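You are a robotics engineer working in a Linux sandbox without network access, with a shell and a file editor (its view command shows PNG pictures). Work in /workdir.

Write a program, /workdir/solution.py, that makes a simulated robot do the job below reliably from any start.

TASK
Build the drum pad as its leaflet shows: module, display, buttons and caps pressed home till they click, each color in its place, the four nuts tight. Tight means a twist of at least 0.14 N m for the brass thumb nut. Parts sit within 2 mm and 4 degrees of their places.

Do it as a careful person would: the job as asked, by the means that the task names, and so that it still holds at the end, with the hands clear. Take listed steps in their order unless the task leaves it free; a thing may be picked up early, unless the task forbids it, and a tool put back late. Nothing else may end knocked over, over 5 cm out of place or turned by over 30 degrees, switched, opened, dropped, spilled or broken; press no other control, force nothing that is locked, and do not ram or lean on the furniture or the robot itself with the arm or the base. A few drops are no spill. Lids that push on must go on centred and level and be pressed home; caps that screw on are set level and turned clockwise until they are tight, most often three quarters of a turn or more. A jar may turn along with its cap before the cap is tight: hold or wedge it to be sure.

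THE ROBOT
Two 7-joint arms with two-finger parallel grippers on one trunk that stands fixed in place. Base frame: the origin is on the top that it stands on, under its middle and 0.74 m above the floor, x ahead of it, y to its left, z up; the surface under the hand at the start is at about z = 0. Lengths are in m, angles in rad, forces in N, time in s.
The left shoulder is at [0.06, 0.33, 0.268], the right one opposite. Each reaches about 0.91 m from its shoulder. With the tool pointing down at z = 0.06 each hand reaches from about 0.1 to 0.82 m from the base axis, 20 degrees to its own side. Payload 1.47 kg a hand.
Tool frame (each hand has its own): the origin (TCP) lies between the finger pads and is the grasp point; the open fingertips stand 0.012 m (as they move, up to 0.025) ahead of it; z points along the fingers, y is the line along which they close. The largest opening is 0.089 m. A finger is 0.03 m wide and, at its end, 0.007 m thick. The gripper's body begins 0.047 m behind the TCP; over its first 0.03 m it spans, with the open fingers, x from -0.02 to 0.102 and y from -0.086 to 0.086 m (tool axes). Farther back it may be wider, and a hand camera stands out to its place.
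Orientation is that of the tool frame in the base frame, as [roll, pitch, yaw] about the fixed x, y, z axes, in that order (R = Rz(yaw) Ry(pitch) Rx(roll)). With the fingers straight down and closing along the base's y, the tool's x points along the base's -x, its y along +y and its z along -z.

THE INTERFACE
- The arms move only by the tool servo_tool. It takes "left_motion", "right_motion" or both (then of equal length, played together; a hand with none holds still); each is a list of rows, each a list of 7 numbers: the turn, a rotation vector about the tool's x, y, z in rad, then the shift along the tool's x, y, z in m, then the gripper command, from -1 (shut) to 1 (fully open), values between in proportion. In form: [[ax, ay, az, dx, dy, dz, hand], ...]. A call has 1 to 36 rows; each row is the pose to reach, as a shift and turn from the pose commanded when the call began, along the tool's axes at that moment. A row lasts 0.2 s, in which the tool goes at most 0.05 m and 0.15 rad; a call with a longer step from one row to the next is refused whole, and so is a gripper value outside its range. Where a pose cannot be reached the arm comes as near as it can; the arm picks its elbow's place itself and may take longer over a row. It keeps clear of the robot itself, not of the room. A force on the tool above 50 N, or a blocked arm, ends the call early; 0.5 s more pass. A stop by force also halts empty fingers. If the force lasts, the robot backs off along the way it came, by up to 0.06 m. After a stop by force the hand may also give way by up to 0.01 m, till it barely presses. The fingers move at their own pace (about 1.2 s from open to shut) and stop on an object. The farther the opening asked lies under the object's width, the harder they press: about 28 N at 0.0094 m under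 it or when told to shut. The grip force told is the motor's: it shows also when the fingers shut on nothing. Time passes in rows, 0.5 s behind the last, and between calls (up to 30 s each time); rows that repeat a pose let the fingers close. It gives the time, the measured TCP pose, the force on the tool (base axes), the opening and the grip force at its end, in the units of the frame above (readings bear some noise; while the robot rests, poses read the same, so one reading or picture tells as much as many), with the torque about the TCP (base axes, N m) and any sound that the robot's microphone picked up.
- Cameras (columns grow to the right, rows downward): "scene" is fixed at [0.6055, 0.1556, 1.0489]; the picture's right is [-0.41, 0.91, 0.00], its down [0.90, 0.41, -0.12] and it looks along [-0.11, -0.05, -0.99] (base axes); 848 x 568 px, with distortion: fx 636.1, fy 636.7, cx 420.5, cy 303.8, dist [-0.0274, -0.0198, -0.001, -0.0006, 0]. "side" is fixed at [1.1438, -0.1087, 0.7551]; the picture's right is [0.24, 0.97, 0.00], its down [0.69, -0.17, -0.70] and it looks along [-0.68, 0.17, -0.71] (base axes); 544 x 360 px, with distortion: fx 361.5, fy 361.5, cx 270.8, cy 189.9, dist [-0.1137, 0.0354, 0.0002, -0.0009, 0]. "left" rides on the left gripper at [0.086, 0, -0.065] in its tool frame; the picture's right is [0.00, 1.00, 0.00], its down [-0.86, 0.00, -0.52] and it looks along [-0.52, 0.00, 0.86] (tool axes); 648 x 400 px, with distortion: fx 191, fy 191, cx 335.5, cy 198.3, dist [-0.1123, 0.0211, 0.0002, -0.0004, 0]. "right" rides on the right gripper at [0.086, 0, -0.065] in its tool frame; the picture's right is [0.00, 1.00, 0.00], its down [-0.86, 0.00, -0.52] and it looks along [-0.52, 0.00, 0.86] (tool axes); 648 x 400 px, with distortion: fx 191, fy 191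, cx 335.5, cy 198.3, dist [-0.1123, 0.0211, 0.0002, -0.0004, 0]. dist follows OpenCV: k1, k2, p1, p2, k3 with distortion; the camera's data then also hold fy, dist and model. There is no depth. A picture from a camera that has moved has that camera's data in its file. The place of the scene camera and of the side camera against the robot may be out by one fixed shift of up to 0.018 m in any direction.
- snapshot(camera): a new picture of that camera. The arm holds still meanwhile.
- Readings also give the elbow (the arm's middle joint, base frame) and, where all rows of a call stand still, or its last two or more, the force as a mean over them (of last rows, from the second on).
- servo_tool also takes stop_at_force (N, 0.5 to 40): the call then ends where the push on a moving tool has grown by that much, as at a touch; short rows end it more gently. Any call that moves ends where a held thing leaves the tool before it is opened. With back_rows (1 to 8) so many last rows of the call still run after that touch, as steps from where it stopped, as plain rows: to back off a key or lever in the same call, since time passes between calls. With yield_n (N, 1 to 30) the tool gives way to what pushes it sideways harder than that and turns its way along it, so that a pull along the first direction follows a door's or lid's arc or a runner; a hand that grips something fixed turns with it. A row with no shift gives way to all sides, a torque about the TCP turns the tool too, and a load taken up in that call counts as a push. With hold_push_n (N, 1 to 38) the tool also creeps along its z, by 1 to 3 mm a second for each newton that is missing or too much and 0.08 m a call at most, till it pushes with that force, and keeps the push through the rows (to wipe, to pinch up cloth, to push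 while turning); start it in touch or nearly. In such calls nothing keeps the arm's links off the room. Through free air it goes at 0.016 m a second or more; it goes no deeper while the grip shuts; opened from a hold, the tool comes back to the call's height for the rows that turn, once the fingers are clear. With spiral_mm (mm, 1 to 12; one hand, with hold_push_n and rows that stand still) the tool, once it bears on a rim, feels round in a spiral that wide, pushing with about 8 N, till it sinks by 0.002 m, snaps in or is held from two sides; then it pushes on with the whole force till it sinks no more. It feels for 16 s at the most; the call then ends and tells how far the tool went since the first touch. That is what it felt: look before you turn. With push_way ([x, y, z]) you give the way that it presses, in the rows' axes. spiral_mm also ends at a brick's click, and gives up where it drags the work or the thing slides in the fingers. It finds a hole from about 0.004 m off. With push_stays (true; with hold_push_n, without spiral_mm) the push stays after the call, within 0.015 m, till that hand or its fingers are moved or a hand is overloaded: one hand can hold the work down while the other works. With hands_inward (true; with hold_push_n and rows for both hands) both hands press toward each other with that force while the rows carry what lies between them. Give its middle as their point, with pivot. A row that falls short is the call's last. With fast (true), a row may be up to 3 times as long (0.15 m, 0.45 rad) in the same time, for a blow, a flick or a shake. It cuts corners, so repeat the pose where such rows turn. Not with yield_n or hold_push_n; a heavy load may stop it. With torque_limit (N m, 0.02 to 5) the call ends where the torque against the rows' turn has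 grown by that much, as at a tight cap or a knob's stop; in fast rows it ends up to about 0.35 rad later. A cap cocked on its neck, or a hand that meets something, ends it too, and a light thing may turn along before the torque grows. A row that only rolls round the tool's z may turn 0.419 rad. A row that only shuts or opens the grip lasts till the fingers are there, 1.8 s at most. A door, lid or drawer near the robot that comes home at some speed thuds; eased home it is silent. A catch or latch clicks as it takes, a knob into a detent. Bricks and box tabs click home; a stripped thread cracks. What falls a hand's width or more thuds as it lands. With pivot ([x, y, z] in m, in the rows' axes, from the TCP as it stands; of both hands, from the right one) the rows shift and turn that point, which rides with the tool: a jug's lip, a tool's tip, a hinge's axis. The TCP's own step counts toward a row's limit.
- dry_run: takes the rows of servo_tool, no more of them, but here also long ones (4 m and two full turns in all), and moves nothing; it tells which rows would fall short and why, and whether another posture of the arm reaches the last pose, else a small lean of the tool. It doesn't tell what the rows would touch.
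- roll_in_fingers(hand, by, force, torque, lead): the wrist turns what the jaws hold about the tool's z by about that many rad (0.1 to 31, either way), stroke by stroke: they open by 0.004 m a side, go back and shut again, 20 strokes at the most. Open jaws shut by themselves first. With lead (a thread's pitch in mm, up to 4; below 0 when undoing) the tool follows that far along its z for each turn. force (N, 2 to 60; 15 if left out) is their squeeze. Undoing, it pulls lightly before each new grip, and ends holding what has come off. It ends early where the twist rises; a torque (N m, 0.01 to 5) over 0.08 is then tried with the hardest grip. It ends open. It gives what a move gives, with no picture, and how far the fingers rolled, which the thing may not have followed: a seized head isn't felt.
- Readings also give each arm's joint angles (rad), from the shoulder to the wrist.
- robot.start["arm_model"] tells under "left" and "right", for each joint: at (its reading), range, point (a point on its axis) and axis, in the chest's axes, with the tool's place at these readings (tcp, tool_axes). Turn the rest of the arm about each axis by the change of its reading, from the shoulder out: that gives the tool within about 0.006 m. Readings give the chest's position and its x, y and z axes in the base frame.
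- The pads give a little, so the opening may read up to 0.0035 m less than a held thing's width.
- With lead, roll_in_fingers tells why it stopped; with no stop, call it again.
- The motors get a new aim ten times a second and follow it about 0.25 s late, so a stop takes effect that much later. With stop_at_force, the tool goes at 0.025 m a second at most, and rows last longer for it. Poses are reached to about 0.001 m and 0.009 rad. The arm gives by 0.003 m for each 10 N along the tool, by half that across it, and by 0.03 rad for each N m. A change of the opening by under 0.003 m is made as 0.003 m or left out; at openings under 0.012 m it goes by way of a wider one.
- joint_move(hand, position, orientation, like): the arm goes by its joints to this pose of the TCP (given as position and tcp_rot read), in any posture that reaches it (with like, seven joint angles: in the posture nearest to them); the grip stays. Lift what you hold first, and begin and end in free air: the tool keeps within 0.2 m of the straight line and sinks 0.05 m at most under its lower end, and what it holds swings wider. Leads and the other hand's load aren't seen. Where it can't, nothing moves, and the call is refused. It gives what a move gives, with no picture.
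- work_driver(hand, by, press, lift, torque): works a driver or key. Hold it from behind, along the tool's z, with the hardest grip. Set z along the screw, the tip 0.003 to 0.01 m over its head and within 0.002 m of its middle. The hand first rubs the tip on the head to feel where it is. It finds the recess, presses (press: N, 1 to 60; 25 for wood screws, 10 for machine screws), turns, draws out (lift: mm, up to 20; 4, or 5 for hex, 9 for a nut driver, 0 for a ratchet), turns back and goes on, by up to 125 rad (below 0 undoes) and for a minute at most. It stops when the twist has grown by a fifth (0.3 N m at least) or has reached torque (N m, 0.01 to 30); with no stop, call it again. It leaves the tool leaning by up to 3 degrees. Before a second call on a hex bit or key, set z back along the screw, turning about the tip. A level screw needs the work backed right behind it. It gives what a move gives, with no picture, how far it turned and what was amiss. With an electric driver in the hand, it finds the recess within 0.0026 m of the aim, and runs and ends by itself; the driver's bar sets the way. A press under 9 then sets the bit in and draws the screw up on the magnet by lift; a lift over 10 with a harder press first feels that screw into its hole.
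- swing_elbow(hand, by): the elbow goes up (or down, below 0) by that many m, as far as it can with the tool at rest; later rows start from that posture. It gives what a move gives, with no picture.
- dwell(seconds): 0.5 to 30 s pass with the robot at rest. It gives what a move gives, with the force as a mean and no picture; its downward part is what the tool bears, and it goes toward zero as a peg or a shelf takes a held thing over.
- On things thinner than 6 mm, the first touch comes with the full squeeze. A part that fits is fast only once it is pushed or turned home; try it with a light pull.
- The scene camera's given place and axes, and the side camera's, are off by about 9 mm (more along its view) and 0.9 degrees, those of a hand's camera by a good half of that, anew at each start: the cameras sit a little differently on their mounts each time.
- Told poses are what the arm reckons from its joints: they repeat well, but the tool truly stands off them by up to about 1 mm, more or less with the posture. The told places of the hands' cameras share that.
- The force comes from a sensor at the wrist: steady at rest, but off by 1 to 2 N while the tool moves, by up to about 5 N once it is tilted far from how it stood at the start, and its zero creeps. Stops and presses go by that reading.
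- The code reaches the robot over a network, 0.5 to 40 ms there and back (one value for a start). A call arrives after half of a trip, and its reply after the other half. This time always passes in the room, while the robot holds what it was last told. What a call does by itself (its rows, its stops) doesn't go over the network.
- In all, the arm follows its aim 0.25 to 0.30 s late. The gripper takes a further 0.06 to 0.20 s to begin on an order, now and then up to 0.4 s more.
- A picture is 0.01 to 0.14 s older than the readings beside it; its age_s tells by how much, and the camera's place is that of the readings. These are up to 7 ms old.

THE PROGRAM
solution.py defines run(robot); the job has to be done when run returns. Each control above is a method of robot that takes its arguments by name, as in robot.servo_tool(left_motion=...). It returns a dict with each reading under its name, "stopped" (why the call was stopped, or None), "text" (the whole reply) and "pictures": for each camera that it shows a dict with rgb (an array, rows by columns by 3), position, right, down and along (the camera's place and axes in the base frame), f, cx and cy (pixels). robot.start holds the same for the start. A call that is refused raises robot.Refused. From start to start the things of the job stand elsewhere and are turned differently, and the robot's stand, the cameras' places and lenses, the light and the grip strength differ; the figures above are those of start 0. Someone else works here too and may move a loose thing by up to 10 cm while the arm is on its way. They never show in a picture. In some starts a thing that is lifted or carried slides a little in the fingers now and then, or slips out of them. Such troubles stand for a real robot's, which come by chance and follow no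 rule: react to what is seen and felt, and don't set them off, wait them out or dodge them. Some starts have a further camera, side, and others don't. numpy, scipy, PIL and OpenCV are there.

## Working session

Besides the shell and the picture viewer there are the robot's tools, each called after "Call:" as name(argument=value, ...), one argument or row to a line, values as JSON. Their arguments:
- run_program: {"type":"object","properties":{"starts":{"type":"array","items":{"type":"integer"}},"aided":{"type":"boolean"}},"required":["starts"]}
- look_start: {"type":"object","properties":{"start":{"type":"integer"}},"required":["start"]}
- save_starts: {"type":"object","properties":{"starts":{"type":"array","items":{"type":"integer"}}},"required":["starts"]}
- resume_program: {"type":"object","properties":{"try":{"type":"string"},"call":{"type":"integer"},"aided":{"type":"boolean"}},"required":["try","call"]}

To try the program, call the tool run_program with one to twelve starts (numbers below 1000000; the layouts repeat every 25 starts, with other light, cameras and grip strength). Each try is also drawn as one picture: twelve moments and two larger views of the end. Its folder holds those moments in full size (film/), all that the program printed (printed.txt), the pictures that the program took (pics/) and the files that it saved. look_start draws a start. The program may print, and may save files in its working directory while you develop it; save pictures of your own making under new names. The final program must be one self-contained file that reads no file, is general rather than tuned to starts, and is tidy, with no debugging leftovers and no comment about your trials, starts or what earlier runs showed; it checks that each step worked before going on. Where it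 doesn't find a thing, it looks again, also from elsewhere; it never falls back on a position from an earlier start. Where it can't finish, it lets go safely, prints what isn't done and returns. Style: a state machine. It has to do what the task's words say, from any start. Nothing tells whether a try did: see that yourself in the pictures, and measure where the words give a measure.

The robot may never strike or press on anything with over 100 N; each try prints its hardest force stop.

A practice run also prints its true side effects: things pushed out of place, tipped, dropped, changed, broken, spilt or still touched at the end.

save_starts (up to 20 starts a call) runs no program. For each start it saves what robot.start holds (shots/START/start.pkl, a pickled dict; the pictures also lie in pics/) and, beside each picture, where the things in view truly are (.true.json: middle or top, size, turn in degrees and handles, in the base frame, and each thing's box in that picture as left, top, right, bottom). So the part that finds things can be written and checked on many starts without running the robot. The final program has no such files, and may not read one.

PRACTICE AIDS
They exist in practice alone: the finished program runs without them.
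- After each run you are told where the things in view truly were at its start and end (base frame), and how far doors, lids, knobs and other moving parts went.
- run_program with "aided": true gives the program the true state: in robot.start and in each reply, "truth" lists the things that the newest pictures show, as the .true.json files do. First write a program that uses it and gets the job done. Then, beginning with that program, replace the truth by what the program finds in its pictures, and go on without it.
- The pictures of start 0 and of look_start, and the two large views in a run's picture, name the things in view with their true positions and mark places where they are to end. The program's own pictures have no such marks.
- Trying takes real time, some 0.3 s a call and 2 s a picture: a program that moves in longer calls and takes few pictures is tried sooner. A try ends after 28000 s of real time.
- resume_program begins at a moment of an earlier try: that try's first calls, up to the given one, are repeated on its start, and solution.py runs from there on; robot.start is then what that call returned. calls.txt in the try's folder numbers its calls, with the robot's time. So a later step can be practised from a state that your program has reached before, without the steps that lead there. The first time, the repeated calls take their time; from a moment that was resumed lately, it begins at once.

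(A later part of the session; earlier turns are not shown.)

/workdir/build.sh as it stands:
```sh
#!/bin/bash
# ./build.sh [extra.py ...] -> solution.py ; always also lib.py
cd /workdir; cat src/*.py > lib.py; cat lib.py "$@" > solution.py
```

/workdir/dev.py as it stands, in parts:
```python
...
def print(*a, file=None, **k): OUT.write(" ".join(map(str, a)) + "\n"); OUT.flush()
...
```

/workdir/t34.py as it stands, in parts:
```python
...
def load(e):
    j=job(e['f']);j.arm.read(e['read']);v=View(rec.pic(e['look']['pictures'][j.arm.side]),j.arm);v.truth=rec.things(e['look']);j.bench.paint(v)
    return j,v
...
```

Call:
resume_program(
  try="021_start70",
  call=63,
  aided=true,
)

```text
start 70: the program ran to its end; ended at 252 s after 117 calls; force stops 0; side effects: none; picture: runs/023_start70/film.png
truly, at the start (base frame, m): encoder board middle [0.448, 0.325, 0.045], turned 90.0 degrees; face plate middle [0.465, -0.26, 0.025], turned 90.0 degrees; controller module middle [0.663, -0.113, 0.016], turned -180.0 degrees; round display middle [0.618, 0.159, 0.019], turned -7.0 degrees; brass thumb nut middle [0.595, -0.139, 0.016], turned -35.0 degrees; brass thumb nut middle [0.598, 0.005, 0.016], turned 71.0 degrees; brass thumb nut middle [0.526, -0.103, 0.016], turned 55.0 degrees; brass thumb nut middle [0.595, 0.101, 0.016], turned -58.0 degrees; arcade button middle [0.597, 0.306, 0.022], turned -159.0 degrees; arcade button middle [0.645, 0.355, 0.028], turned 90.0 degrees; arcade button middle [0.567, 0.375, 0.022], turned -120.0 degrees; arcade button middle [0.66, -0.002, 0.023], turned -95.0 degrees; arcade button middle [0.645, 0.415, 0.028], turned 90.0 degrees; arcade button middle [0.687, 0.278, 0.018], turned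 -2.0 degrees; arcade button middle [0.535, 0.198, 0.022], turned -123.0 degrees; arcade button middle [0.476, 0.203, 0.023], turned 26.0 degrees
truly, at the end (base frame, m): encoder board middle [0.486, 0.041, 0.045], turned 90.0 degrees; face plate middle [0.465, -0.26, 0.025], turned 90.0 degrees; controller module middle [0.467, -0.014, 0.033], turned 90.0 degrees; round display middle [0.434, 0.041, 0.041], turned 90.0 degrees; brass thumb nut middle [0.595, -0.139, 0.016], turned -35.0 degrees; brass thumb nut middle [0.598, 0.005, 0.016], turned 71.0 degrees; brass thumb nut middle [0.526, -0.103, 0.016], turned 55.0 degrees; brass thumb nut middle [0.595, 0.101, 0.016], turned -58.0 degrees; arcade button middle [0.597, 0.306, 0.022], turned -159.0 degrees; arcade button middle [0.645, 0.355, 0.028], turned 90.0 degrees; arcade button middle [0.568, 0.375, 0.022], turned -120.0 degrees; arcade button middle [0.66, -0.002, 0.023], turned -95.0 degrees; arcade button middle [0.645, 0.415, 0.028], turned 90.0 degrees; arcade button middle [0.687, 0.276, 0.018], turned -21.0 degrees; arcade button middle [0.535, 0.199, 0.022], turned -123.0 degrees; arcade button middle [0.476, 0.203, 0.023], turned 26.0 degrees
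```

Call:
resume_program(
  try="021_start70",
  call=129,
  aided=true,
)

```text
start 70: the program ran to its end; ended at 336 s after 78 calls; force stops 0; side effects: none; picture: runs/024_start70/film.png
truly, at the start (base frame, m): encoder board middle [0.448, 0.325, 0.045], turned 90.0 degrees; face plate middle [0.465, -0.26, 0.025], turned 90.0 degrees; controller module middle [0.663, -0.113, 0.016], turned -180.0 degrees; round display middle [0.618, 0.159, 0.019], turned -7.0 degrees; brass thumb nut middle [0.595, -0.139, 0.016], turned -35.0 degrees; brass thumb nut middle [0.598, 0.005, 0.016], turned 71.0 degrees; brass thumb nut middle [0.526, -0.103, 0.016], turned 55.0 degrees; brass thumb nut middle [0.595, 0.101, 0.016], turned -58.0 degrees; arcade button middle [0.597, 0.306, 0.022], turned -159.0 degrees; arcade button middle [0.645, 0.355, 0.028], turned 90.0 degrees; arcade button middle [0.567, 0.375, 0.022], turned -120.0 degrees; arcade button middle [0.66, -0.002, 0.023], turned -95.0 degrees; arcade button middle [0.645, 0.415, 0.028], turned 90.0 degrees; arcade button middle [0.687, 0.278, 0.018], turned -2.0 degrees; arcade button middle [0.535, 0.198, 0.022], turned -123.0 degrees; arcade button middle [0.476, 0.203, 0.023], turned 26.0 degrees
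truly, at the end (base frame, m): encoder board middle [0.484, 0.039, 0.045], turned 89.0 degrees; face plate middle [0.484, 0.04, 0.051], turned 89.0 degrees; controller module middle [0.465, -0.015, 0.033], turned 90.0 degrees; round display middle [0.432, 0.04, 0.041], turned 89.0 degrees; brass thumb nut middle [0.595, -0.139, 0.016], turned -35.0 degrees; brass thumb nut middle [0.598, 0.005, 0.016], turned 71.0 degrees; brass thumb nut middle [0.556, -0.062, 0.059], turned 91.0 degrees; brass thumb nut middle [0.595, 0.101, 0.016], turned -58.0 degrees; arcade button middle [0.597, 0.306, 0.022], turned -159.0 degrees; arcade button middle [0.645, 0.355, 0.028], turned 90.0 degrees; arcade button middle [0.568, 0.375, 0.022], turned -120.0 degrees; arcade button middle [0.66, -0.002, 0.023], turned -95.0 degrees; arcade button middle [0.645, 0.415, 0.028], turned 90.0 degrees; arcade button middle [0.687, 0.276, 0.018], turned -21.0 degrees; arcade button middle [0.535, 0.198, 0.022], turned -123.0 degrees; arcade button middle [0.476, 0.203, 0.023], turned 26.0 degrees
```

Call:
resume_program(
  try="021_start70",
  call=818,
  aided=true,
)

```text
start 70: the program ran to its end; ended at 1282 s after 60 calls; force stops 0; side effects: none; picture: runs/025_start70/film.png
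truly, at the start (base frame, m): encoder board middle [0.448, 0.325, 0.045], turned 90.0 degrees; face plate middle [0.465, -0.26, 0.025], turned 90.0 degrees; controller module middle [0.663, -0.113, 0.016], turned -180.0 degrees; round display middle [0.618, 0.159, 0.019], turned -7.0 degrees; brass thumb nut middle [0.595, -0.139, 0.016], turned -35.0 degrees; brass thumb nut middle [0.598, 0.005, 0.016], turned 71.0 degrees; brass thumb nut middle [0.526, -0.103, 0.016], turned 55.0 degrees; brass thumb nut middle [0.595, 0.101, 0.016], turned -58.0 degrees; arcade button middle [0.597, 0.306, 0.022], turned -159.0 degrees; arcade button middle [0.645, 0.355, 0.028], turned 90.0 degrees; arcade button middle [0.567, 0.375, 0.022], turned -120.0 degrees; arcade button middle [0.66, -0.002, 0.023], turned -95.0 degrees; arcade button middle [0.645, 0.415, 0.028], turned 90.0 degrees; arcade button middle [0.687, 0.278, 0.018], turned -2.0 degrees; arcade button middle [0.535, 0.198, 0.022], turned -123.0 degrees; arcade button middle [0.476, 0.203, 0.023], turned 26.0 degrees
truly, at the end (base frame, m): encoder board middle [0.486, 0.042, 0.045], turned 89.0 degrees; face plate middle [0.485, 0.042, 0.051], turned 90.0 degrees; round display middle [0.434, 0.042, 0.041], turned 89.0 degrees; brass thumb nut middle [0.558, 0.141, 0.059], turned -49.0 degrees; brass thumb nut middle [0.413, -0.058, 0.059], turned 0.0 degrees; brass thumb nut middle [0.557, -0.059, 0.059], turned 79.0 degrees; brass thumb nut middle [0.414, 0.142, 0.059], turned -37.0 degrees; arcade button middle [0.536, 0.065, 0.045], turned -131.0 degrees; arcade button middle [0.493, 0.018, 0.045], turned 59.0 degrees; arcade button middle [0.494, 0.066, 0.045], turned 16.0 degrees; arcade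 button middle [0.536, 0.113, 0.045], turned 69.0 degrees; arcade button middle [0.535, -0.031, 0.045], turned 45.0 degrees; arcade button middle [0.535, 0.017, 0.045], turned 56.0 degrees; arcade button middle [0.493, -0.03, 0.045], turned 15.0 degrees; arcade button middle [0.494, 0.114, 0.045], turned 70.0 degrees; encoder cap middle [0.433, -0.03, 0.064], turned 124.0 degrees
```

```bash
cd /workdir && for r in 23 24 25; do ./lg $r 70 | grep -v "  board ERR\|  plate ERR\|in_fingers"; echo; done
```

```text
#63 0.0 take_part the blue module at (-54, 19)
#66 113.0 fit_part the blue module at (-54, 19)
 held [-0.33 0.01 22.37] [0. 0. 0.61] ERR [ 0.34 0.41 -0.11] tilt 0.1/0 yaw -0.46
 board ERR [ 0.4 0.03 -20. ] tilt 0.0/0 yaw 0.00
 pressed calls 6 over floor 8.3 False
 height 6.3 clicked False xy [0.59 0.29]
#77 125.7 press the blue module at (-54, 19)
 pressed calls 9 over floor 8.0 False
 pressed calls 5 over floor 7.6 False
SETBACK the blue module at (-54, 19) it doesn't click home
#95 141.6 recover the blue module at (-54, 19)
#100 148.0 inspect the blue module at (-54, 19)
 part sc 0.77 lead 0.39 tilt 3 r FIT c0.8 pick(l0 r0) put(l0 R0.51) ERR [0.42 0.25 0.38] tilt 3.6/6 yaw 0.81
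#104 152.9 take_part the blue module at (-54, 19)
#109 162.1 press the blue module at (-54, 19)
 pressed calls 7 over floor 3.5 True
#119 171.4 inspect the slate display at (0, 52)
 part sc 0.58 lead 0.06 tilt 0 l FIT c2.0 pick(l0 r0) put(l0 R0.47) ERR [ 0.15 0.35 -0. ] tilt 0.0/0 yaw -1.44
#126 181.1 take_part the slate display at (0, 52)
#129 188.2 fit_part the slate display at (0, 52)
 held [-0.24 0.01 25.43] [ 0. 0. -1.57] ERR [ 0.71 0.81 -0.59] tilt 0.5/1 yaw 0.59
 board ERR [ -0.27 -0.39 -20. ] tilt 0.0/0 yaw 0.11
 pressed calls 5 over floor 2.6 False
 height 0.6 clicked False xy [-0.83 -0.23]
#142 204.8 press the slate display at (0, 52)
 pressed calls 6 over floor 4.2 False
 pressed calls 6 over floor 4.3 False
SETBACK the slate display at (0, 52) it doesn't click home
#158 220.2 recover the slate display at (0, 52)
#161 225.6 inspect the slate display at (0, 52)
 part sc 0.51 lead 0.22 tilt 2 r FIT c1.6 pick(l0 r0) put(l0 R0.53) ERR [ 0.32 0.87 -0.63] tilt 2.1/0 yaw -0.36
#167 234.1 take_part the slate display at (0, 52)
#171 243.5 press the slate display at (0, 52)
 pressed calls 6 over floor 3.1 True
Not done: the plate, the brass nut at (-100, -72), the brass nut at (100, 72), the brass nut at (100, -72), the brass nut at (-100, 72), the red button at (-72, -8), the 

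#129 0.0 take_part the brass nut at (-100, -72)
#132 212.9 fit_part the brass nut at (-100, -72)
 held [-0.68 0.02 22.14] [-0.01 -0. 0.15] ERR [-0.15 0.95 -0.4 ] tilt 0.1/0 yaw -55.81
 board ERR [ 0.7 0.09 -20. ] tilt 0.0/0 yaw 0.23
 plate ERR [ 0.7 -0.91 2. ] tilt 0.0/0 yaw 0.23
 pressed calls 11 over floor 6.2 False
 height 4.2 clicked False xy [-0.01 0.65]
#148 228.0 screw the brass nut at (-100, -72)
SETBACK the brass nut at (-100, -72) made up
#172 279.1 recover the brass nut at (-100, -72)
#178 288.1 inspect the brass nut at (-100, -72)
 part sc 0.87 lead 0.32 tilt 0 r FIT c0.3 pick(l0 r0) put(l0 R0.57) ERR [-0.24 0.25 -0.1 ] tilt 0.8/0 yaw 20.22
#182 293.2 take_part the brass nut at (-100, -72)
#187 302.2 screw the brass nut at (-100, -72)
Not done: the brass nut at (100, 72), the brass nut at (100, -72), the brass nut at (-100, 72), the red button at (-72, -8), the yellow button at (-24, -8), the green but

#818 0.0 take_part the green cap at (38, 52)
#821 1218.3 fit_part the green cap at (38, 52)
 held [ 0.69 0.01 21.85] [ 0. 0. -0.03] 
 board ERR [ -0.73 -0.18 -20. ] tilt 0.0/0 yaw 0.75
 plate ERR [ 0.27 -0.18 2. ] tilt 0.0/0 yaw -0.25
 pressed calls 7 over floor 3.6 False
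 height 1.6 clicked False xy [1.19 0.28]
#836 1234.7 press the green cap at (38, 52)
 pressed calls 7 over floor 4.2 False
 pressed calls 7 over floor 4.1 False
SETBACK the green cap at (38, 52) it doesn't click home
#854 1251.3 recover the green cap at (38, 52)
#859 1259.2 inspect the green cap at (38, 52)
 part sc 0.76 lead 0.25 tilt 0 r FIT c0.4 pick(l0 r0) put(l0 R0.55) 
#865 1266.1 take_part the green cap at (38, 52)
#869 1273.6 press the green cap at (38, 52)
 pressed calls 6 over floor 2.8 True
Not done: the blue cap at (72, 52).
```

```bash
cd /workdir && ./build.sh && cmp lib.py solution.py && python3 -c "import solution" && cp solution.py final_v1.py
```

```text
(no output)
```

Call:
run_program(
  starts=[100,101,102,103,104,105,106,107,108,109],
)

```text
start 100: the program ran to its end; ended at 1721 s after 1148 calls; force stops 0; side effects: none; picture: runs/026_start100/film.png
truly, at the start (base frame, m): encoder board middle [0.193, 0.158, 0.045], turned 135.0 degrees; face plate middle [0.619, -0.244, 0.025], turned 135.0 degrees; controller module middle [0.569, 0.014, 0.016], turned -129.0 degrees; round display middle [0.578, -0.081, 0.019], turned -94.0 degrees; brass thumb nut middle [0.575, 0.089, 0.016], turned 166.0 degrees; brass thumb nut middle [0.673, -0.136, 0.016], turned 174.0 degrees; brass thumb nut middle [0.722, -0.038, 0.009], turned 141.0 degrees; brass thumb nut middle [0.351, 0.115, 0.016], turned 29.0 degrees; arcade button middle [0.294, 0.271, 0.023], turned 53.0 degrees; arcade button middle [0.34, 0.346, 0.018], turned 27.0 degrees; arcade button middle [0.223, 0.315, 0.028], turned 135.0 degrees; arcade button middle [0.376, 0.277, 0.023], turned 177.0 degrees; arcade button middle [0.269, 0.361,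 0.028], turned 135.0 degrees; arcade button middle [0.415, 0.185, 0.023], turned -24.0 degrees; arcade button middle [0.336, 0.17, 0.023], turned -62.0 degrees; arcade button middle [0.478, 0.154, 0.023], turned -94.0 degrees
truly, at the end (base frame, m): encoder board middle [0.422, -0.018, 0.045], turned 135.0 degrees; face plate middle [0.422, -0.018, 0.051], turned 134.0 degrees; controller module middle [0.446, -0.07, 0.033], turned 135.0 degrees; round display middle [0.385, -0.054, 0.041], turned 134.0 degrees; brass thumb nut middle [0.404, 0.104, 0.059], turned 158.0 degrees; brass thumb nut middle [0.301, 0.003, 0.059], turned -175.0 degrees; brass thumb nut middle [0.441, -0.14, 0.059], turned -63.0 degrees; brass thumb nut middle [0.544, -0.039, 0.059], turned -105.0 degrees; arcade button middle [0.478, -0.064, 0.045], turned 73.0 degrees; arcade button middle [0.445, -0.03, 0.045], turned -96.0 degrees; arcade button middle [0.411, 0.004, 0.045], turned 97.0 degrees; arcade button middle [0.378, 0.039, 0.045], turned 58.0 degrees; arcade button middle [0.508, -0.035, 0.045], turned 93.0 degrees; arcade button middle [0.475, 0.0, 0.045], turned -179.0 degrees; arcade button middle [0.441, 0.034, 0.045], turned -135.0 degrees; arcade button middle [0.408, 0.068, 0.045], turned 39.0 degrees
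Setback with the brass nut at (-100, 72): the fingers didn't close on it as they should.
All done.

start 101: the program ran to its end; ended at 1393 s after 984 calls; force stops 0; side effects: none; picture: runs/026_start101/film.png
truly, at the start (base frame, m): encoder board middle [0.448, 0.275, 0.045], turned 90.0 degrees; face plate middle [0.465, -0.31, 0.025], turned 90.0 degrees; controller module middle [0.592, -0.224, 0.016], turned 166.0 degrees; round display middle [0.653, 0.244, 0.019], turned 85.0 degrees; brass thumb nut middle [0.564, -0.149, 0.016], turned -66.0 degrees; brass thumb nut middle [0.597, -0.03, 0.016], turned -107.0 degrees; brass thumb nut middle [0.616, 0.046, 0.016], turned -165.0 degrees; brass thumb nut middle [0.607, -0.087, 0.016], turned -76.0 degrees; arcade button middle [0.685, 0.043, 0.018], turned 24.0 degrees; arcade button middle [0.645, 0.305, 0.028], turned 90.0 degrees; arcade button middle [0.58, 0.365, 0.028], turned 90.0 degrees; arcade button middle [0.573, 0.23, 0.022], turned -174.0 degrees; arcade button middle [0.635, 0.359, 0.023], turned 132.0 degrees; arcade button middle [0.58, 0.305, 0.028], turned 90.0 degrees; arcade button middle [0.69, -0.014, 0.017], turned 18.0 degrees; arcade button middle [0.502, 0.157, 0.023], turned 88.0 degrees
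truly, at the end (base frame, m): encoder board middle [0.486, -0.008, 0.045], turned 90.0 degrees; face plate middle [0.486, -0.008, 0.051], turned 90.0 degrees; controller module middle [0.467, -0.062, 0.033], turned 89.0 degrees; round display middle [0.434, -0.007, 0.041], turned 90.0 degrees; brass thumb nut middle [0.415, 0.092, 0.059], turned -59.0 degrees; brass thumb nut middle [0.414, -0.108, 0.059], turned 178.0 degrees; brass thumb nut middle [0.559, 0.092, 0.059], turned 163.0 degrees; brass thumb nut middle [0.558, -0.108, 0.059], turned -85.0 degrees; arcade button middle [0.494, -0.08, 0.045], turned 54.0 degrees; arcade button middle [0.494, -0.032, 0.045], turned 45.0 degrees; arcade button middle [0.494, 0.016, 0.045], turned 45.0 degrees; arcade button middle [0.536, 0.064, 0.045], turned 23.0 degrees; arcade button middle [0.536, -0.032, 0.045], turned 70.0 degrees; arcade button middle [0.536, -0.08, 0.045], turned 44.0 degrees; arcade button middle [0.536, 0.016, 0.045], turned 55.0 degrees; arcade button middle [0.494, 0.064, 0.045], turned -60.0 degrees
All done.

start 102: the program ran to its end; ended at 2052 s after 1377 calls; force stops 0; side effects: none; picture: runs/026_start102/film.png
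truly, at the start (base frame, m): encoder board middle [0.193, 0.087, 0.045], turned 135.0 degrees; face plate middle [0.619, -0.315, 0.025], turned 135.0 degrees; controller module middle [0.528, -0.209, 0.016], turned -133.0 degrees; round display middle [0.663, -0.045, 0.015], turned 73.0 degrees; brass thumb nut middle [0.65, -0.144, 0.016], turned 130.0 degrees; brass thumb nut middle [0.612, -0.103, 0.016], turned -19.0 degrees; brass thumb nut middle [0.454, 0.065, 0.016], turned -151.0 degrees; brass thumb nut middle [0.484, 0.167, 0.007], turned -117.0 degrees; arcade button middle [0.315, 0.107, 0.022], turned 84.0 degrees; arcade button middle [0.311, 0.247, 0.028], turned 135.0 degrees; arcade button middle [0.223, 0.244, 0.028], turned 135.0 degrees; arcade button middle [0.603, -0.013, 0.022], turned 70.0 degrees; arcade button middle [0.269, 0.29, 0.028], turned 135.0 degrees; arcade button middle [0.286, 0.201, 0.023], turned 24.0 degrees; arcade button middle [0.34, 0.046, 0.022], turned -78.0 degrees; arcade button middle [0.372, 0.183, 0.023], turned 179.0 degrees
truly, at the end (base frame, m): encoder board middle [0.423, -0.091, 0.045], turned 135.0 degrees; face plate middle [0.423, -0.09, 0.051], turned 135.0 degrees; controller module middle [0.447, -0.143, 0.032], turned 135.0 degrees; round display middle [0.386, -0.127, 0.041], turned 135.0 degrees; brass thumb nut middle [0.404, 0.031, 0.059], turned -157.0 degrees; brass thumb nut middle [0.301, -0.07, 0.059], turned -160.0 degrees; brass thumb nut middle [0.544, -0.112, 0.059], turned 161.0 degrees; brass thumb nut middle [0.441, -0.212, 0.059], turned 90.0 degrees; arcade button middle [0.479, -0.136, 0.045], turned 21.0 degrees; arcade button middle [0.446, -0.102, 0.045], turned 105.0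 degrees; arcade button middle [0.412, -0.068, 0.045], turned 74.0 degrees; arcade button middle [0.408, -0.004, 0.045], turned 59.0 degrees; arcade button middle [0.509, -0.107, 0.045], turned 88.0 degrees; arcade button middle [0.476, -0.072, 0.045], turned -68.0 degrees; arcade button middle [0.442, -0.038, 0.045], turned -162.0 degrees; arcade button middle [0.378, -0.034, 0.045], turned -7.0 degrees
Setback with the board: it left the fingers.
Setback with the brass nut at (-100, -72): it left the fingers.
Setback with the brass nut at (-100, -72): it left the fingers.
Setback with the brass nut at (100, 72): it doesn't sit in the fingers as it should.
Setback with the yellow cap at (-38, 52): there is no way to take it.
Setback with the yellow cap at (-38, 52): there is no way to take it.
Setback with the yellow cap at (-38, 52): there is no way to take it.
Setback with the yellow cap at (-38, 52): there is no way to take it.
Setback with the yellow cap at (-38, 52): there is no way to take it.
Setback with the yellow cap at (-38, 52): there is no way to take it.
Setback with the yellow cap at (-38, 52): there is no way to take it.
Setback with the yellow cap at (-38, 52): there is no way to take it.
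Setback with the yellow cap at (-38, 52): there is no way to take it.
Not done: the yellow cap at (-38, 52), the green cap at (38, 52), the blue cap at (72, 52).

start 103: the program ran to its end; ended at 1490 s after 1136 calls; force stops 0; side effects: none; picture: runs/026_start103/film.png
truly, at the start (base frame, m): encoder board middle [0.448, 0.225, 0.045], turned 90.0 degrees; face plate middle [0.465, -0.36, 0.025], turned 90.0 degrees; controller module middle [0.672, -0.261, 0.016], turned -107.0 degrees; round display middle [0.589, -0.249, 0.019], turned -13.0 degrees; brass thumb nut middle [0.594, -0.025, 0.016], turned -1.0 degrees; brass thumb nut middle [0.649, 0.128, 0.016], turned 170.0 degrees; brass thumb nut middle [0.59, -0.327, 0.016], turned -117.0 degrees; brass thumb nut middle [0.671, 0.037, 0.016], turned -74.0 degrees; arcade button middle [0.589, 0.159, 0.022], turned -115.0 degrees; arcade button middle [0.649, 0.27, 0.022], turned 67.0 degrees; arcade button middle [0.58, 0.315, 0.028], turned 90.0 degrees; arcade button middle [0.558, 0.108, 0.023], turned -16.0 degrees; arcade button middle [0.645, 0.315, 0.028], turned 90.0 degrees; arcade button middle [0.58, 0.255, 0.028], turned 90.0 degrees; arcade button middle [0.489, 0.083, 0.023], turned 109.0 degrees; arcade button middle [0.599, 0.043, 0.023], turned 160.0 degrees
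truly, at the end (base frame, m): encoder board middle [0.487, -0.058, 0.045], turned 90.0 degrees; face plate middle [0.487, -0.058, 0.051], turned 90.0 degrees; controller module middle [0.468, -0.112, 0.033], turned 89.0 degrees; round display middle [0.435, -0.058, 0.041], turned 91.0 degrees; brass thumb nut middle [0.559, 0.041, 0.059], turned -56.0 degrees; brass thumb nut middle [0.415, -0.159, 0.059], turned 115.0 degrees; brass thumb nut middle [0.559, -0.159, 0.059], turned -123.0 degrees; brass thumb nut middle [0.415, 0.041, 0.059], turned -104.0 degrees; arcade button middle [0.537, -0.034, 0.045], turned 57.0 degrees; arcade button middle [0.495, -0.082, 0.045], turned 56.0 degrees; arcade button middle [0.495, -0.034, 0.045], turned 45.0 degrees; arcade button middle [0.537, 0.014, 0.045], turned 24.0 degrees; arcade button middle [0.537, -0.13, 0.045], turned 60.0 degrees; arcade button middle [0.537, -0.082, 0.045], turned 60.0 degrees; arcade button middle [0.495, -0.13, 0.045], turned -80.0 degrees; arcade button middle [0.495, 0.014, 0.045], turned 15.0 degrees
Setback with the slate display at (0, 52): it doesn't go in.
All done.

start 104: the program ran to its end; ended at 1679 s after 1224 calls; force stops 0; side effects: none; picture: runs/026_start104/film.png
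truly, at the start (base frame, m): encoder board middle [0.448, 0.175, 0.045], turned 90.0 degrees; face plate middle [0.465, -0.41, 0.025], turned 90.0 degrees; controller module middle [0.63, -0.24, 0.016], turned 90.0 degrees; round display middle [0.608, -0.034, 0.019], turned -113.0 degrees; brass thumb nut middle [0.687, -0.311, 0.009], turned -86.0 degrees; brass thumb nut middle [0.574, -0.313, 0.016], turned -100.0 degrees; brass thumb nut middle [0.604, -0.141, 0.016], turned 74.0 degrees; brass thumb nut middle [0.588, -0.253, 0.016], turned -168.0 degrees; arcade button middle [0.553, 0.077, 0.023], turned 59.0 degrees; arcade button middle [0.667, 0.152, 0.022], turned 41.0 degrees; arcade button middle [0.555, 0.273, 0.023], turned 22.0 degrees; arcade button middle [0.634, 0.064, 0.023], turned -72.0 degrees; arcade button middle [0.645, 0.265, 0.028], turned 90.0 degrees; arcade button middle [0.547, 0.179, 0.023], turned 145.0 degrees; arcade button middle [0.67, -0.033, 0.022], turned 50.0 degrees; arcade button middle [0.611, 0.117, 0.023], turned -81.0 degrees
truly, at the end (base frame, m): encoder board middle [0.489, -0.111, 0.045], turned 89.0 degrees; face plate middle [0.49, -0.11, 0.051], turned 90.0 degrees; controller module middle [0.469, -0.165, 0.033], turned 89.0 degrees; round display middle [0.437, -0.11, 0.041], turned 91.0 degrees; brass thumb nut middle [0.417, -0.211, 0.059], turned -64.0 degrees; brass thumb nut middle [0.417, -0.011, 0.059], turned -87.0 degrees; brass thumb nut middle [0.561, -0.211, 0.059], turned 59.0 degrees; brass thumb nut middle [0.561, -0.011, 0.059], turned 87.0 degrees; arcade button middle [0.54, -0.087, 0.045], turned -107.0 degrees; arcade button middle [0.498, -0.134, 0.045], turned -19.0 degrees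; arcade button middle [0.498, -0.086, 0.045], turned 44.0 degrees; arcade button middle [0.54, -0.039, 0.045], turned -117.0 degrees; arcade button middle [0.54, -0.183, 0.045], turned 51.0 degrees; arcade button middle [0.54, -0.135, 0.045], turned 54.0 degrees; arcade button middle [0.498, -0.182, 0.045], turned 23.0 degrees; arcade button middle [0.498, -0.038, 0.045], turned -35.0 degrees
All done.

start 105: the program ran to its end; ended at 1311 s after 918 calls; force stops 0; side effects: none; picture: runs/026_start105/film.png
truly, at the start (base frame, m): encoder board middle [0.448, 0.175, 0.045], turned 90.0 degrees; face plate middle [0.465, -0.41, 0.025], turned 90.0 degrees; controller module middle [0.615, -0.26, 0.016], turned -70.0 degrees; round display middle [0.623, 0.136, 0.019], turned -66.0 degrees; brass thumb nut middle [0.667, -0.22, 0.016], turned 114.0 degrees; brass thumb nut middle [0.594, -0.154, 0.016], turned -66.0 degrees; brass thumb nut middle [0.549, 0.027, 0.016], turned 137.0 degrees; brass thumb nut middle [0.619, -0.077, 0.016], turned 37.0 degrees; arcade button middle [0.636, 0.072, 0.022], turned -34.0 degrees; arcade button middle [0.617, -0.035, 0.022], turned -51.0 degrees; arcade button middle [0.58, 0.265, 0.028], turned 90.0 degrees; arcade button middle [0.477, 0.049, 0.023], turned 16.0 degrees; arcade button middle [0.658, 0.267, 0.023], turned 160.0 degrees; arcade button middle [0.614, 0.195, 0.023], turned -40.0 degrees; arcade button middle [0.556, 0.076, 0.023], turned -166.0 degrees; arcade button middle [0.686, -0.018, 0.017], turned 28.0 degrees
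truly, at the end (base frame, m): encoder board middle [0.486, -0.112, 0.045], turned 90.0 degrees; face plate middle [0.486, -0.111, 0.051], turned 90.0 degrees; controller module middle [0.467, -0.166, 0.032], turned 89.0 degrees; round display middle [0.434, -0.111, 0.041], turned 90.0 degrees; brass thumb nut middle [0.558, -0.212, 0.06], turned 114.0 degrees; brass thumb nut middle [0.414, -0.212, 0.059], turned -62.0 degrees; brass thumb nut middle [0.558, -0.012, 0.059], turned 158.0 degrees; brass thumb nut middle [0.414, -0.012, 0.059], turned -32.0 degrees; arcade button middle [0.536, -0.088, 0.045], turned -122.0 degrees; arcade button middle [0.494, -0.135, 0.045], turned 68.0 degrees; arcade button middle [0.494, -0.087, 0.045], turned 43.0 degrees; arcade button middle [0.494, -0.039, 0.045], turned -88.0 degrees; arcade button middle [0.536, -0.184, 0.045], turned 12.0 degrees; arcade button middle [0.536, -0.136, 0.045], turned -106.0 degrees; arcade button middle [0.494, -0.183, 0.045], turned -122.0 degrees; arcade button middle [0.536, -0.04, 0.045], turned 34.0 degrees
Setback with the board: it left the fingers.
All done.

start 106: the program ran to its end; ended at 1526 s after 1171 calls; force stops 0; side effects: none; picture: runs/026_start106/film.png
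truly, at the start (base frame, m): encoder board middle [0.448, 0.175, 0.045], turned 90.0 degrees; face plate middle [0.465, -0.41, 0.025], turned 90.0 degrees; controller module middle [0.633, 0.036, 0.016], turned -33.0 degrees; round display middle [0.548, -0.264, 0.019], turned -26.0 degrees; brass thumb nut middle [0.618, -0.25, 0.016], turned -4.0 degrees; brass thumb nut middle [0.626, -0.091, 0.016], turned -23.0 degrees; brass thumb nut middle [0.491, 0.035, 0.016], turned -94.0 degrees; brass thumb nut middle [0.591, -0.174, 0.016], turned 10.0 degrees; arcade button middle [0.542, 0.038, 0.023], turned -84.0 degrees; arcade button middle [0.63, 0.202, 0.023], turned -77.0 degrees; arcade button middle [0.58, 0.265, 0.028], turned 90.0 degrees; arcade button middle [0.652, 0.098, 0.023], turned -7.0 degrees; arcade button middle [0.645, 0.265, 0.028], turned 90.0 degrees; arcade button middle [0.606, -0.023, 0.023], turned 111.0 degrees; arcade button middle [0.567, 0.164, 0.023], turned 82.0 degrees; arcade button middle [0.645, 0.145, 0.028], turned 90.0 degrees
truly, at the end (base frame, m): encoder board middle [0.486, -0.111, 0.045], turned 90.0 degrees; face plate middle [0.486, -0.11, 0.051], turned 89.0 degrees; controller module middle [0.466, -0.165, 0.032], turned 90.0 degrees; round display middle [0.434, -0.111, 0.041], turned 90.0 degrees; brass thumb nut middle [0.415, -0.01, 0.059], turned -1.0 degrees; brass thumb nut middle [0.559, -0.011, 0.059], turned -49.0 degrees; brass thumb nut middle [0.557, -0.211, 0.059], turned 165.0 degrees; brass thumb nut middle [0.413, -0.21, 0.059], turned 26.0 degrees; arcade button middle [0.537, -0.086, 0.045], turned -129.0 degrees; arcade button middle [0.494, -0.134, 0.045], turned -125.0 degrees;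 arcade button middle [0.495, -0.086, 0.045], turned 45.0 degrees; arcade button middle [0.537, -0.038, 0.045], turned -130.0 degrees; arcade button middle [0.536, -0.182, 0.045], turned 44.0 degrees; arcade button middle [0.536, -0.134, 0.045], turned 47.0 degrees; arcade button middle [0.494, -0.182, 0.045], turned -126.0 degrees; arcade button middle [0.495, -0.038, 0.045], turned 59.0 degrees
Setback with the brass nut at (-100, 72): it left the fingers.
Setback with the red button at (-72, -8): it doesn't sit in the fingers as it should.
Setback with the red button at (-72, -8): it doesn't sit in the fingers as it should.
All done.

start 107: the program ran to its end; ended at 1302 s after 903 calls; force stops 0; side effects: none; picture: runs/026_start107/film.png
truly, at the start (base frame, m): encoder board middle [0.448, 0.175, 0.045], turned 90.0 degrees; face plate middle [0.465, -0.41, 0.025], turned 90.0 degrees; controller module middle [0.658, 0.023, 0.016], turned 89.0 degrees; round display middle [0.63, 0.215, 0.019], turned 92.0 degrees; brass thumb nut middle [0.67, -0.421, 0.016], turned 12.0 degrees; brass thumb nut middle [0.541, -0.247, 0.016], turned -106.0 degrees; brass thumb nut middle [0.67, -0.032, 0.016], turned -85.0 degrees; brass thumb nut middle [0.615, -0.224, 0.016], turned 100.0 degrees; arcade button middle [0.557, 0.149, 0.022], turned 149.0 degrees; arcade button middle [0.567, 0.21, 0.022], turned 46.0 degrees; arcade button middle [0.58, 0.265, 0.028], turned 90.0 degrees; arcade button middle [0.468, 0.055, 0.023], turned 60.0 degrees; arcade button middle [0.645, 0.265, 0.028], turned 90.0 degrees; arcade button middle [0.521, 0.035, 0.023], turned 145.0 degrees; arcade button middle [0.571, 0.043, 0.023], turned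 69.0 degrees; arcade button middle [0.548, 0.098, 0.023], turned 157.0 degrees
truly, at the end (base frame, m): encoder board middle [0.487, -0.111, 0.045], turned 90.0 degrees; face plate middle [0.487, -0.111, 0.051], turned 91.0 degrees; controller module middle [0.468, -0.164, 0.033], turned 89.0 degrees; round display middle [0.435, -0.11, 0.041], turned 91.0 degrees; brass thumb nut middle [0.558, -0.01, 0.059], turned 25.0 degrees; brass thumb nut middle [0.56, -0.21, 0.059], turned -31.0 degrees; brass thumb nut middle [0.416, -0.211, 0.059], turned -122.0 degrees; brass thumb nut middle [0.414, -0.011, 0.059], turned 105.0 degrees; arcade button middle [0.537, -0.086, 0.045], turned 50.0 degrees; arcade button middle [0.495, -0.134, 0.045], turned 13.0 degrees; arcade button middle [0.495, -0.086, 0.045], turned 46.0 degrees; arcade button middle [0.536, -0.038, 0.045], turned -68.0 degrees; arcade button middle [0.538, -0.182, 0.045], turned 46.0 degrees; arcade button middle [0.537, -0.134, 0.045], turned 31.0 degrees; arcade button middle [0.496, -0.182, 0.045], turned -122.0 degrees; arcade button middle [0.494, -0.038, 0.045], turned -118.0 degrees
All done.

start 108: the program ran to its end; ended at 1363 s after 986 calls; force stops 0; side effects: none; picture: runs/026_start108/film.png
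truly, at the start (base frame, m): encoder board middle [0.448, 0.275, 0.045], turned 90.0 degrees; face plate middle [0.465, -0.31, 0.025], turned 90.0 degrees; controller module middle [0.582, -0.197, 0.016], turned -115.0 degrees; round display middle [0.627, -0.082, 0.019], turned -158.0 degrees; brass thumb nut middle [0.577, -0.332, 0.016], turned -7.0 degrees; brass thumb nut middle [0.524, -0.157, 0.016], turned 89.0 degrees; brass thumb nut middle [0.545, 0.156, 0.016], turned -3.0 degrees; brass thumb nut middle [0.605, -0.013, 0.016], turned 17.0 degrees; arcade button middle [0.574, 0.213, 0.022], turned 78.0 degrees; arcade button middle [0.599, 0.048, 0.023], turned -46.0 degrees; arcade button middle [0.584, 0.371, 0.023], turned -41.0 degrees; arcade button middle [0.645, 0.185, 0.028], turned 90.0 degrees; arcade button middle [0.686, 0.325, 0.018], turned 25.0 degrees; arcade button middle [0.58, 0.305, 0.028], turned 90.0 degrees; arcade button middle [0.501, 0.147, 0.023], turned 71.0 degrees; arcade button middle [0.66, 0.247, 0.023], turned -141.0 degrees
truly, at the end (base frame, m): encoder board middle [0.488, -0.009, 0.045], turned 89.0 degrees; face plate middle [0.488, -0.009, 0.051], turned 89.0 degrees; controller module middle [0.468, -0.063, 0.033], turned 88.0 degrees; round display middle [0.436, -0.008, 0.041], turned 90.0 degrees; brass thumb nut middle [0.558, -0.111, 0.059], turned -64.0 degrees; brass thumb nut middle [0.417, 0.092, 0.059], turned 116.0 degrees; brass thumb nut middle [0.561, 0.089, 0.059], turned -162.0 degrees; brass thumb nut middle [0.414, -0.108, 0.059], turned 27.0 degrees; arcade button middle [0.539, 0.014, 0.045], turned -118.0 degrees; arcade button middle [0.496, -0.033, 0.045], turned 20.0 degrees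; arcade button middle [0.497, 0.015, 0.045], turned 20.0 degrees; arcade button middle [0.498, 0.063, 0.045], turned 74.0 degrees; arcade button middle [0.538, -0.034, 0.045], turned 55.0 degrees; arcade button middle [0.537, -0.082, 0.045], turned 59.0 degrees; arcade button middle [0.495, -0.081, 0.045], turned 143.0 degrees; arcade button middle [0.54, 0.062, 0.045], turned -141.0 degrees
All done.

start 109: the program ran to its end; ended at 1546 s after 1096 calls; force stops 0; side effects: none; picture: runs/026_start109/film.png
truly, at the start (base frame, m): encoder board middle [0.193, 0.158, 0.045], turned 135.0 degrees; face plate middle [0.619, -0.244, 0.025], turned 135.0 degrees; controller module middle [0.664, -0.019, 0.016], turned -138.0 degrees; round display middle [0.435, 0.196, 0.019], turned -59.0 degrees; brass thumb nut middle [0.657, -0.107, 0.016], turned 8.0 degrees; brass thumb nut middle [0.721, -0.073, 0.016], turned 46.0 degrees; brass thumb nut middle [0.517, 0.112, 0.016], turned 135.0 degrees; brass thumb nut middle [0.322, 0.089, 0.016], turned -149.0 degrees; arcade button middle [0.308, 0.23, 0.028], turned 135.0 degrees; arcade button middle [0.337, 0.371, 0.013], turned 60.0 degrees; arcade button middle [0.223, 0.315, 0.028], turned 135.0 degrees; arcade button middle [0.346, 0.12, 0.023], turned -76.0 degrees; arcade button middle [0.289, 0.365, 0.022], turned -23.0 degrees; arcade button middle [0.378, 0.253, 0.023], turned -18.0 degrees; arcade button middle [0.339, 0.183, 0.023], turned -41.0 degrees; arcade button middle [0.388, 0.157, 0.023], turned -10.0 degrees
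truly, at the end (base frame, m): encoder board middle [0.422, -0.014, 0.045], turned 135.0 degrees; face plate middle [0.422, -0.013, 0.051], turned 135.0 degrees; controller module middle [0.447, -0.066, 0.033], turned 135.0 degrees; round display middle [0.385, -0.051, 0.041], turned 135.0 degrees; brass thumb nut middle [0.544, -0.034, 0.059], turned -47.0 degrees; brass thumb nut middle [0.301, 0.006, 0.059], turned -24.0 degrees; brass thumb nut middle [0.442, -0.136, 0.059], turned 87.0 degrees; brass thumb nut middle [0.402, 0.108, 0.059], turned -176.0 degrees; arcade button middle [0.479, -0.059, 0.045], turned 104.0 degrees; arcade button middle [0.445, -0.025, 0.045], turned -9.0 degrees; arcade button middle [0.411, 0.009, 0.045], turned 106.0 degrees; arcade button middle [0.377, 0.043, 0.045], turned -50.0 degrees; arcade button middle [0.508, -0.029, 0.045], turned 22.0 degrees; arcade button middle [0.475, 0.005, 0.045], turned 1.0 degrees; arcade button middle [0.441, 0.039, 0.045], turned 44.0 degrees; arcade button middle [0.407, 0.073, 0.045], turned -92.0 degrees
All done.
```

```bash
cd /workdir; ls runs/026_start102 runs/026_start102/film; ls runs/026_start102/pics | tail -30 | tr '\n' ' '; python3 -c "
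import cv2,glob
for f in sorted(glob.glob('runs/026_start102/film/*.png'))[-4:]+['runs/026_start102/film.png']:print(f,cv2.imread(f).shape)"
```

```text
runs/026_start102:
calls.txt
film
film.png
pics
printed.txt
solution.py

runs/026_start102/film:
00_0s.png
01_40s.png
02_113s.png
03_184s.png
04_286s.png
05_438s.png
06_726s.png
07_895s.png
08_1104s.png
09_1357s.png
10_1669s.png
11_2052s.png
810_right.json 810_right.png 815_right.json 815_right.png 893_left.json 893_left.png 895_left.json 895_left.png 910_right.json 910_right.png 912_right.json 912_right.png 917_right.json 917_right.png 932_left.json 932_left.png 934_left.json 934_left.png 942_left.json 942_left.png 960_right.json 960_right.png 962_right.json 962_right.png 969_right.json 969_right.png 990_left.json 990_left.png 992_left.json 992_left.png runs/026_start102/film/08_1104s.png (400, 640, 3)
runs/026_start102/film/09_1357s.png (400, 640, 3)
runs/026_start102/film/10_1669s.png (400, 640, 3)
runs/026_start102/film/11_2052s.png (400, 640, 3)
runs/026_start102/film.png (1000, 1280, 3)
```

View /workdir/runs/026_start102/film.png

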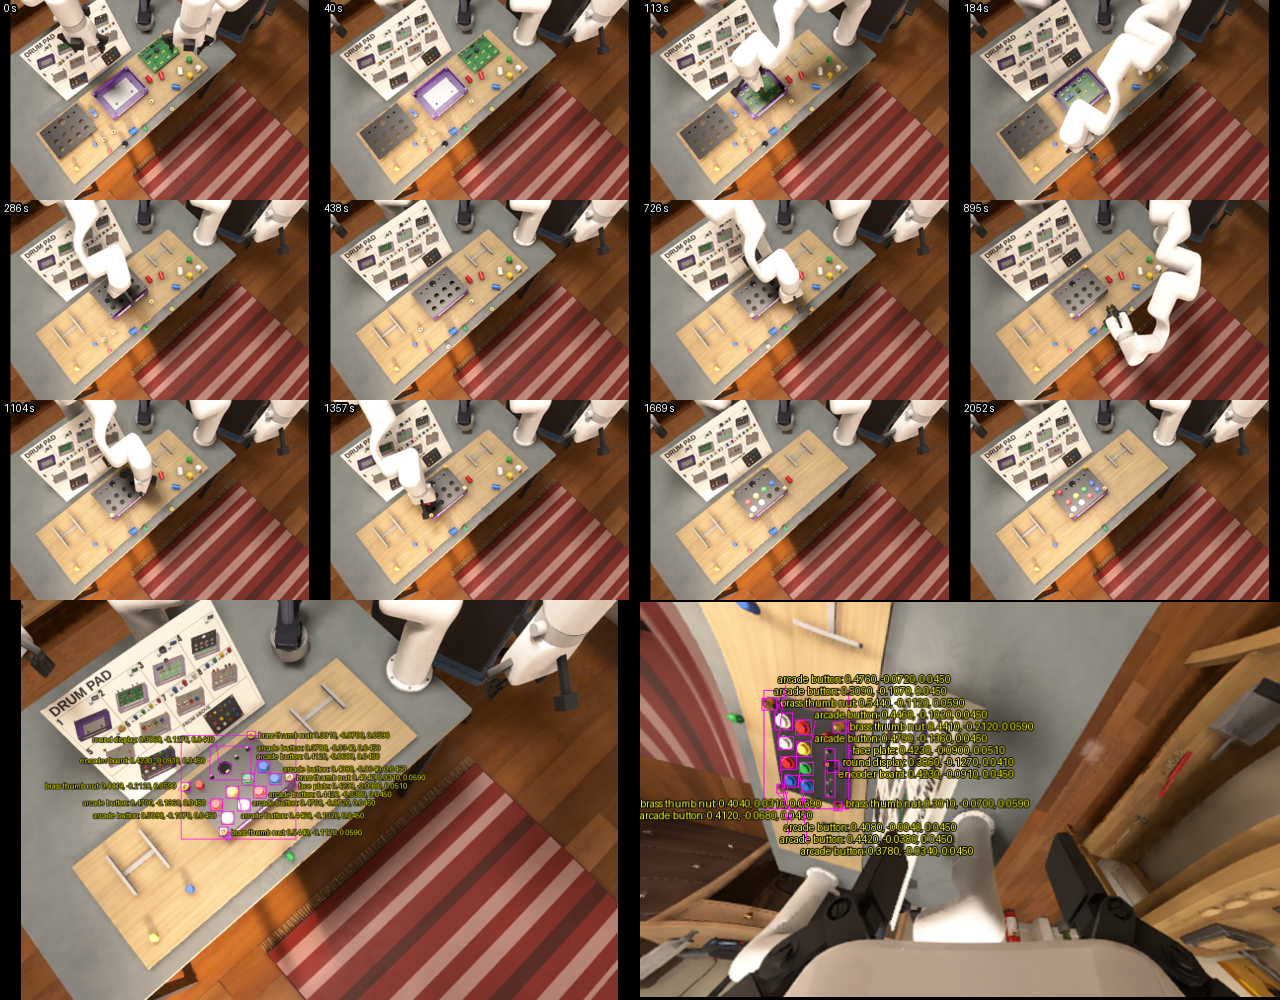

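```bash
cd /workdir && for s in "21 77" "18 52"; do ./lg $s | grep -A1 "yellow cap" | grep -v "^--" | head -12; done; ls runs/026_start102/pics/*.png | sed 's/.*\///' | sort -n | tail -24 | tr '\n' ' '; python3 - <<'E'
import json,glob
fs=sorted(glob.glob('/workdir/runs/026_start102/pics/*.json'),key=lambda f:int(f.split('/')[-1].split('_')[0]))
for f in fs[-8:]:
    j=json.load(open(f));print(f.split('/')[-1],j['position'],j['along'])
E
```

```text
#1002 1464.1 inspect the yellow cap at (-38, 52)
 part sc 0.86 lead 0.27 tilt 0 r stage c35.5 pick(l54 r0) put(l54 R0.51) 
#1013 1478.9 take_part the yellow cap at (-38, 52)
#1017 1488.2 set_down the yellow cap at (-38, 52)
#1026 1500.9 inspect the yellow cap at (-38, 52)
 part sc 0.63 lead 0.20 tilt 0 r FIT c1.6 pick(l0 r0) put(l0 R0.40) 
#1030 1505.7 take_part the yellow cap at (-38, 52)
#1034 1512.8 fit_part the yellow cap at (-38, 52)
 in_fingers [-0.1 0. ]
#1050 1527.8 press the yellow cap at (-38, 52)
#1051 1528.8 inspect the green cap at (38, 52)
#1017 1499.0 inspect the yellow cap at (-38, 52)
 part sc 0.75 lead 0.24 tilt 0 r stage c21.5 pick(l54 r0) put(l55 R0.51) 
#1023 1508.1 take_part the yellow cap at (-38, 52)
#1027 1516.1 set_down the yellow cap at (-38, 52)
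#1032 1525.3 inspect the yellow cap at (-38, 52)
 part sc 0.66 lead 0.21 tilt 0 r FIT c1.9 pick(l0 r0) put(l0 R0.40) 
#1036 1529.9 take_part the yellow cap at (-38, 52)
#1040 1537.2 fit_part the yellow cap at (-38, 52)
 in_fingers [ 0. -0.]
#1056 1552.9 press the yellow cap at (-38, 52)
#1057 1553.9 inspect the green cap at (38, 52)
1276_right.png 1326_left.png 1331_left.png 1342_right.png 1348_right.png 1353_right.png 1371_right.png 1373_right.png 1379_right.png 1381_right.png 1386_right.png 1388_right.png 1393_right.png 1395_right.png 1400_right.png 1402_right.png 1407_right.png 1409_right.png 1418_right.png 1420_right.png 1429_right.png 1431_right.png 1436_right.png 1438_right.png 1407_right.json [0.6799, -0.2003, 0.1708] [0.2175, -0.0996, -0.9709]
1409_right.json [0.68, -0.2005, 0.1712] [0.2177, -0.0992, -0.971]
1418_right.json [0.6801, -0.2002, 0.1716] [0.2213, -0.0997, -0.9701]
1420_right.json [0.6801, -0.2001, 0.1714] [0.2211, -0.0997, -0.9701]
1429_right.json [0.6798, -0.1997, 0.1711] [0.2218, -0.0991, -0.97]
1431_right.json [0.6797, -0.1995, 0.1711] [0.221, -0.0991, -0.9702]
1436_right.json [0.6793, -0.2011, 0.1717] [0.2208, -0.096, -0.9706]
1438_right.json [0.6793, -0.2012, 0.1721] [0.2208, -0.0956, -0.9706]
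```

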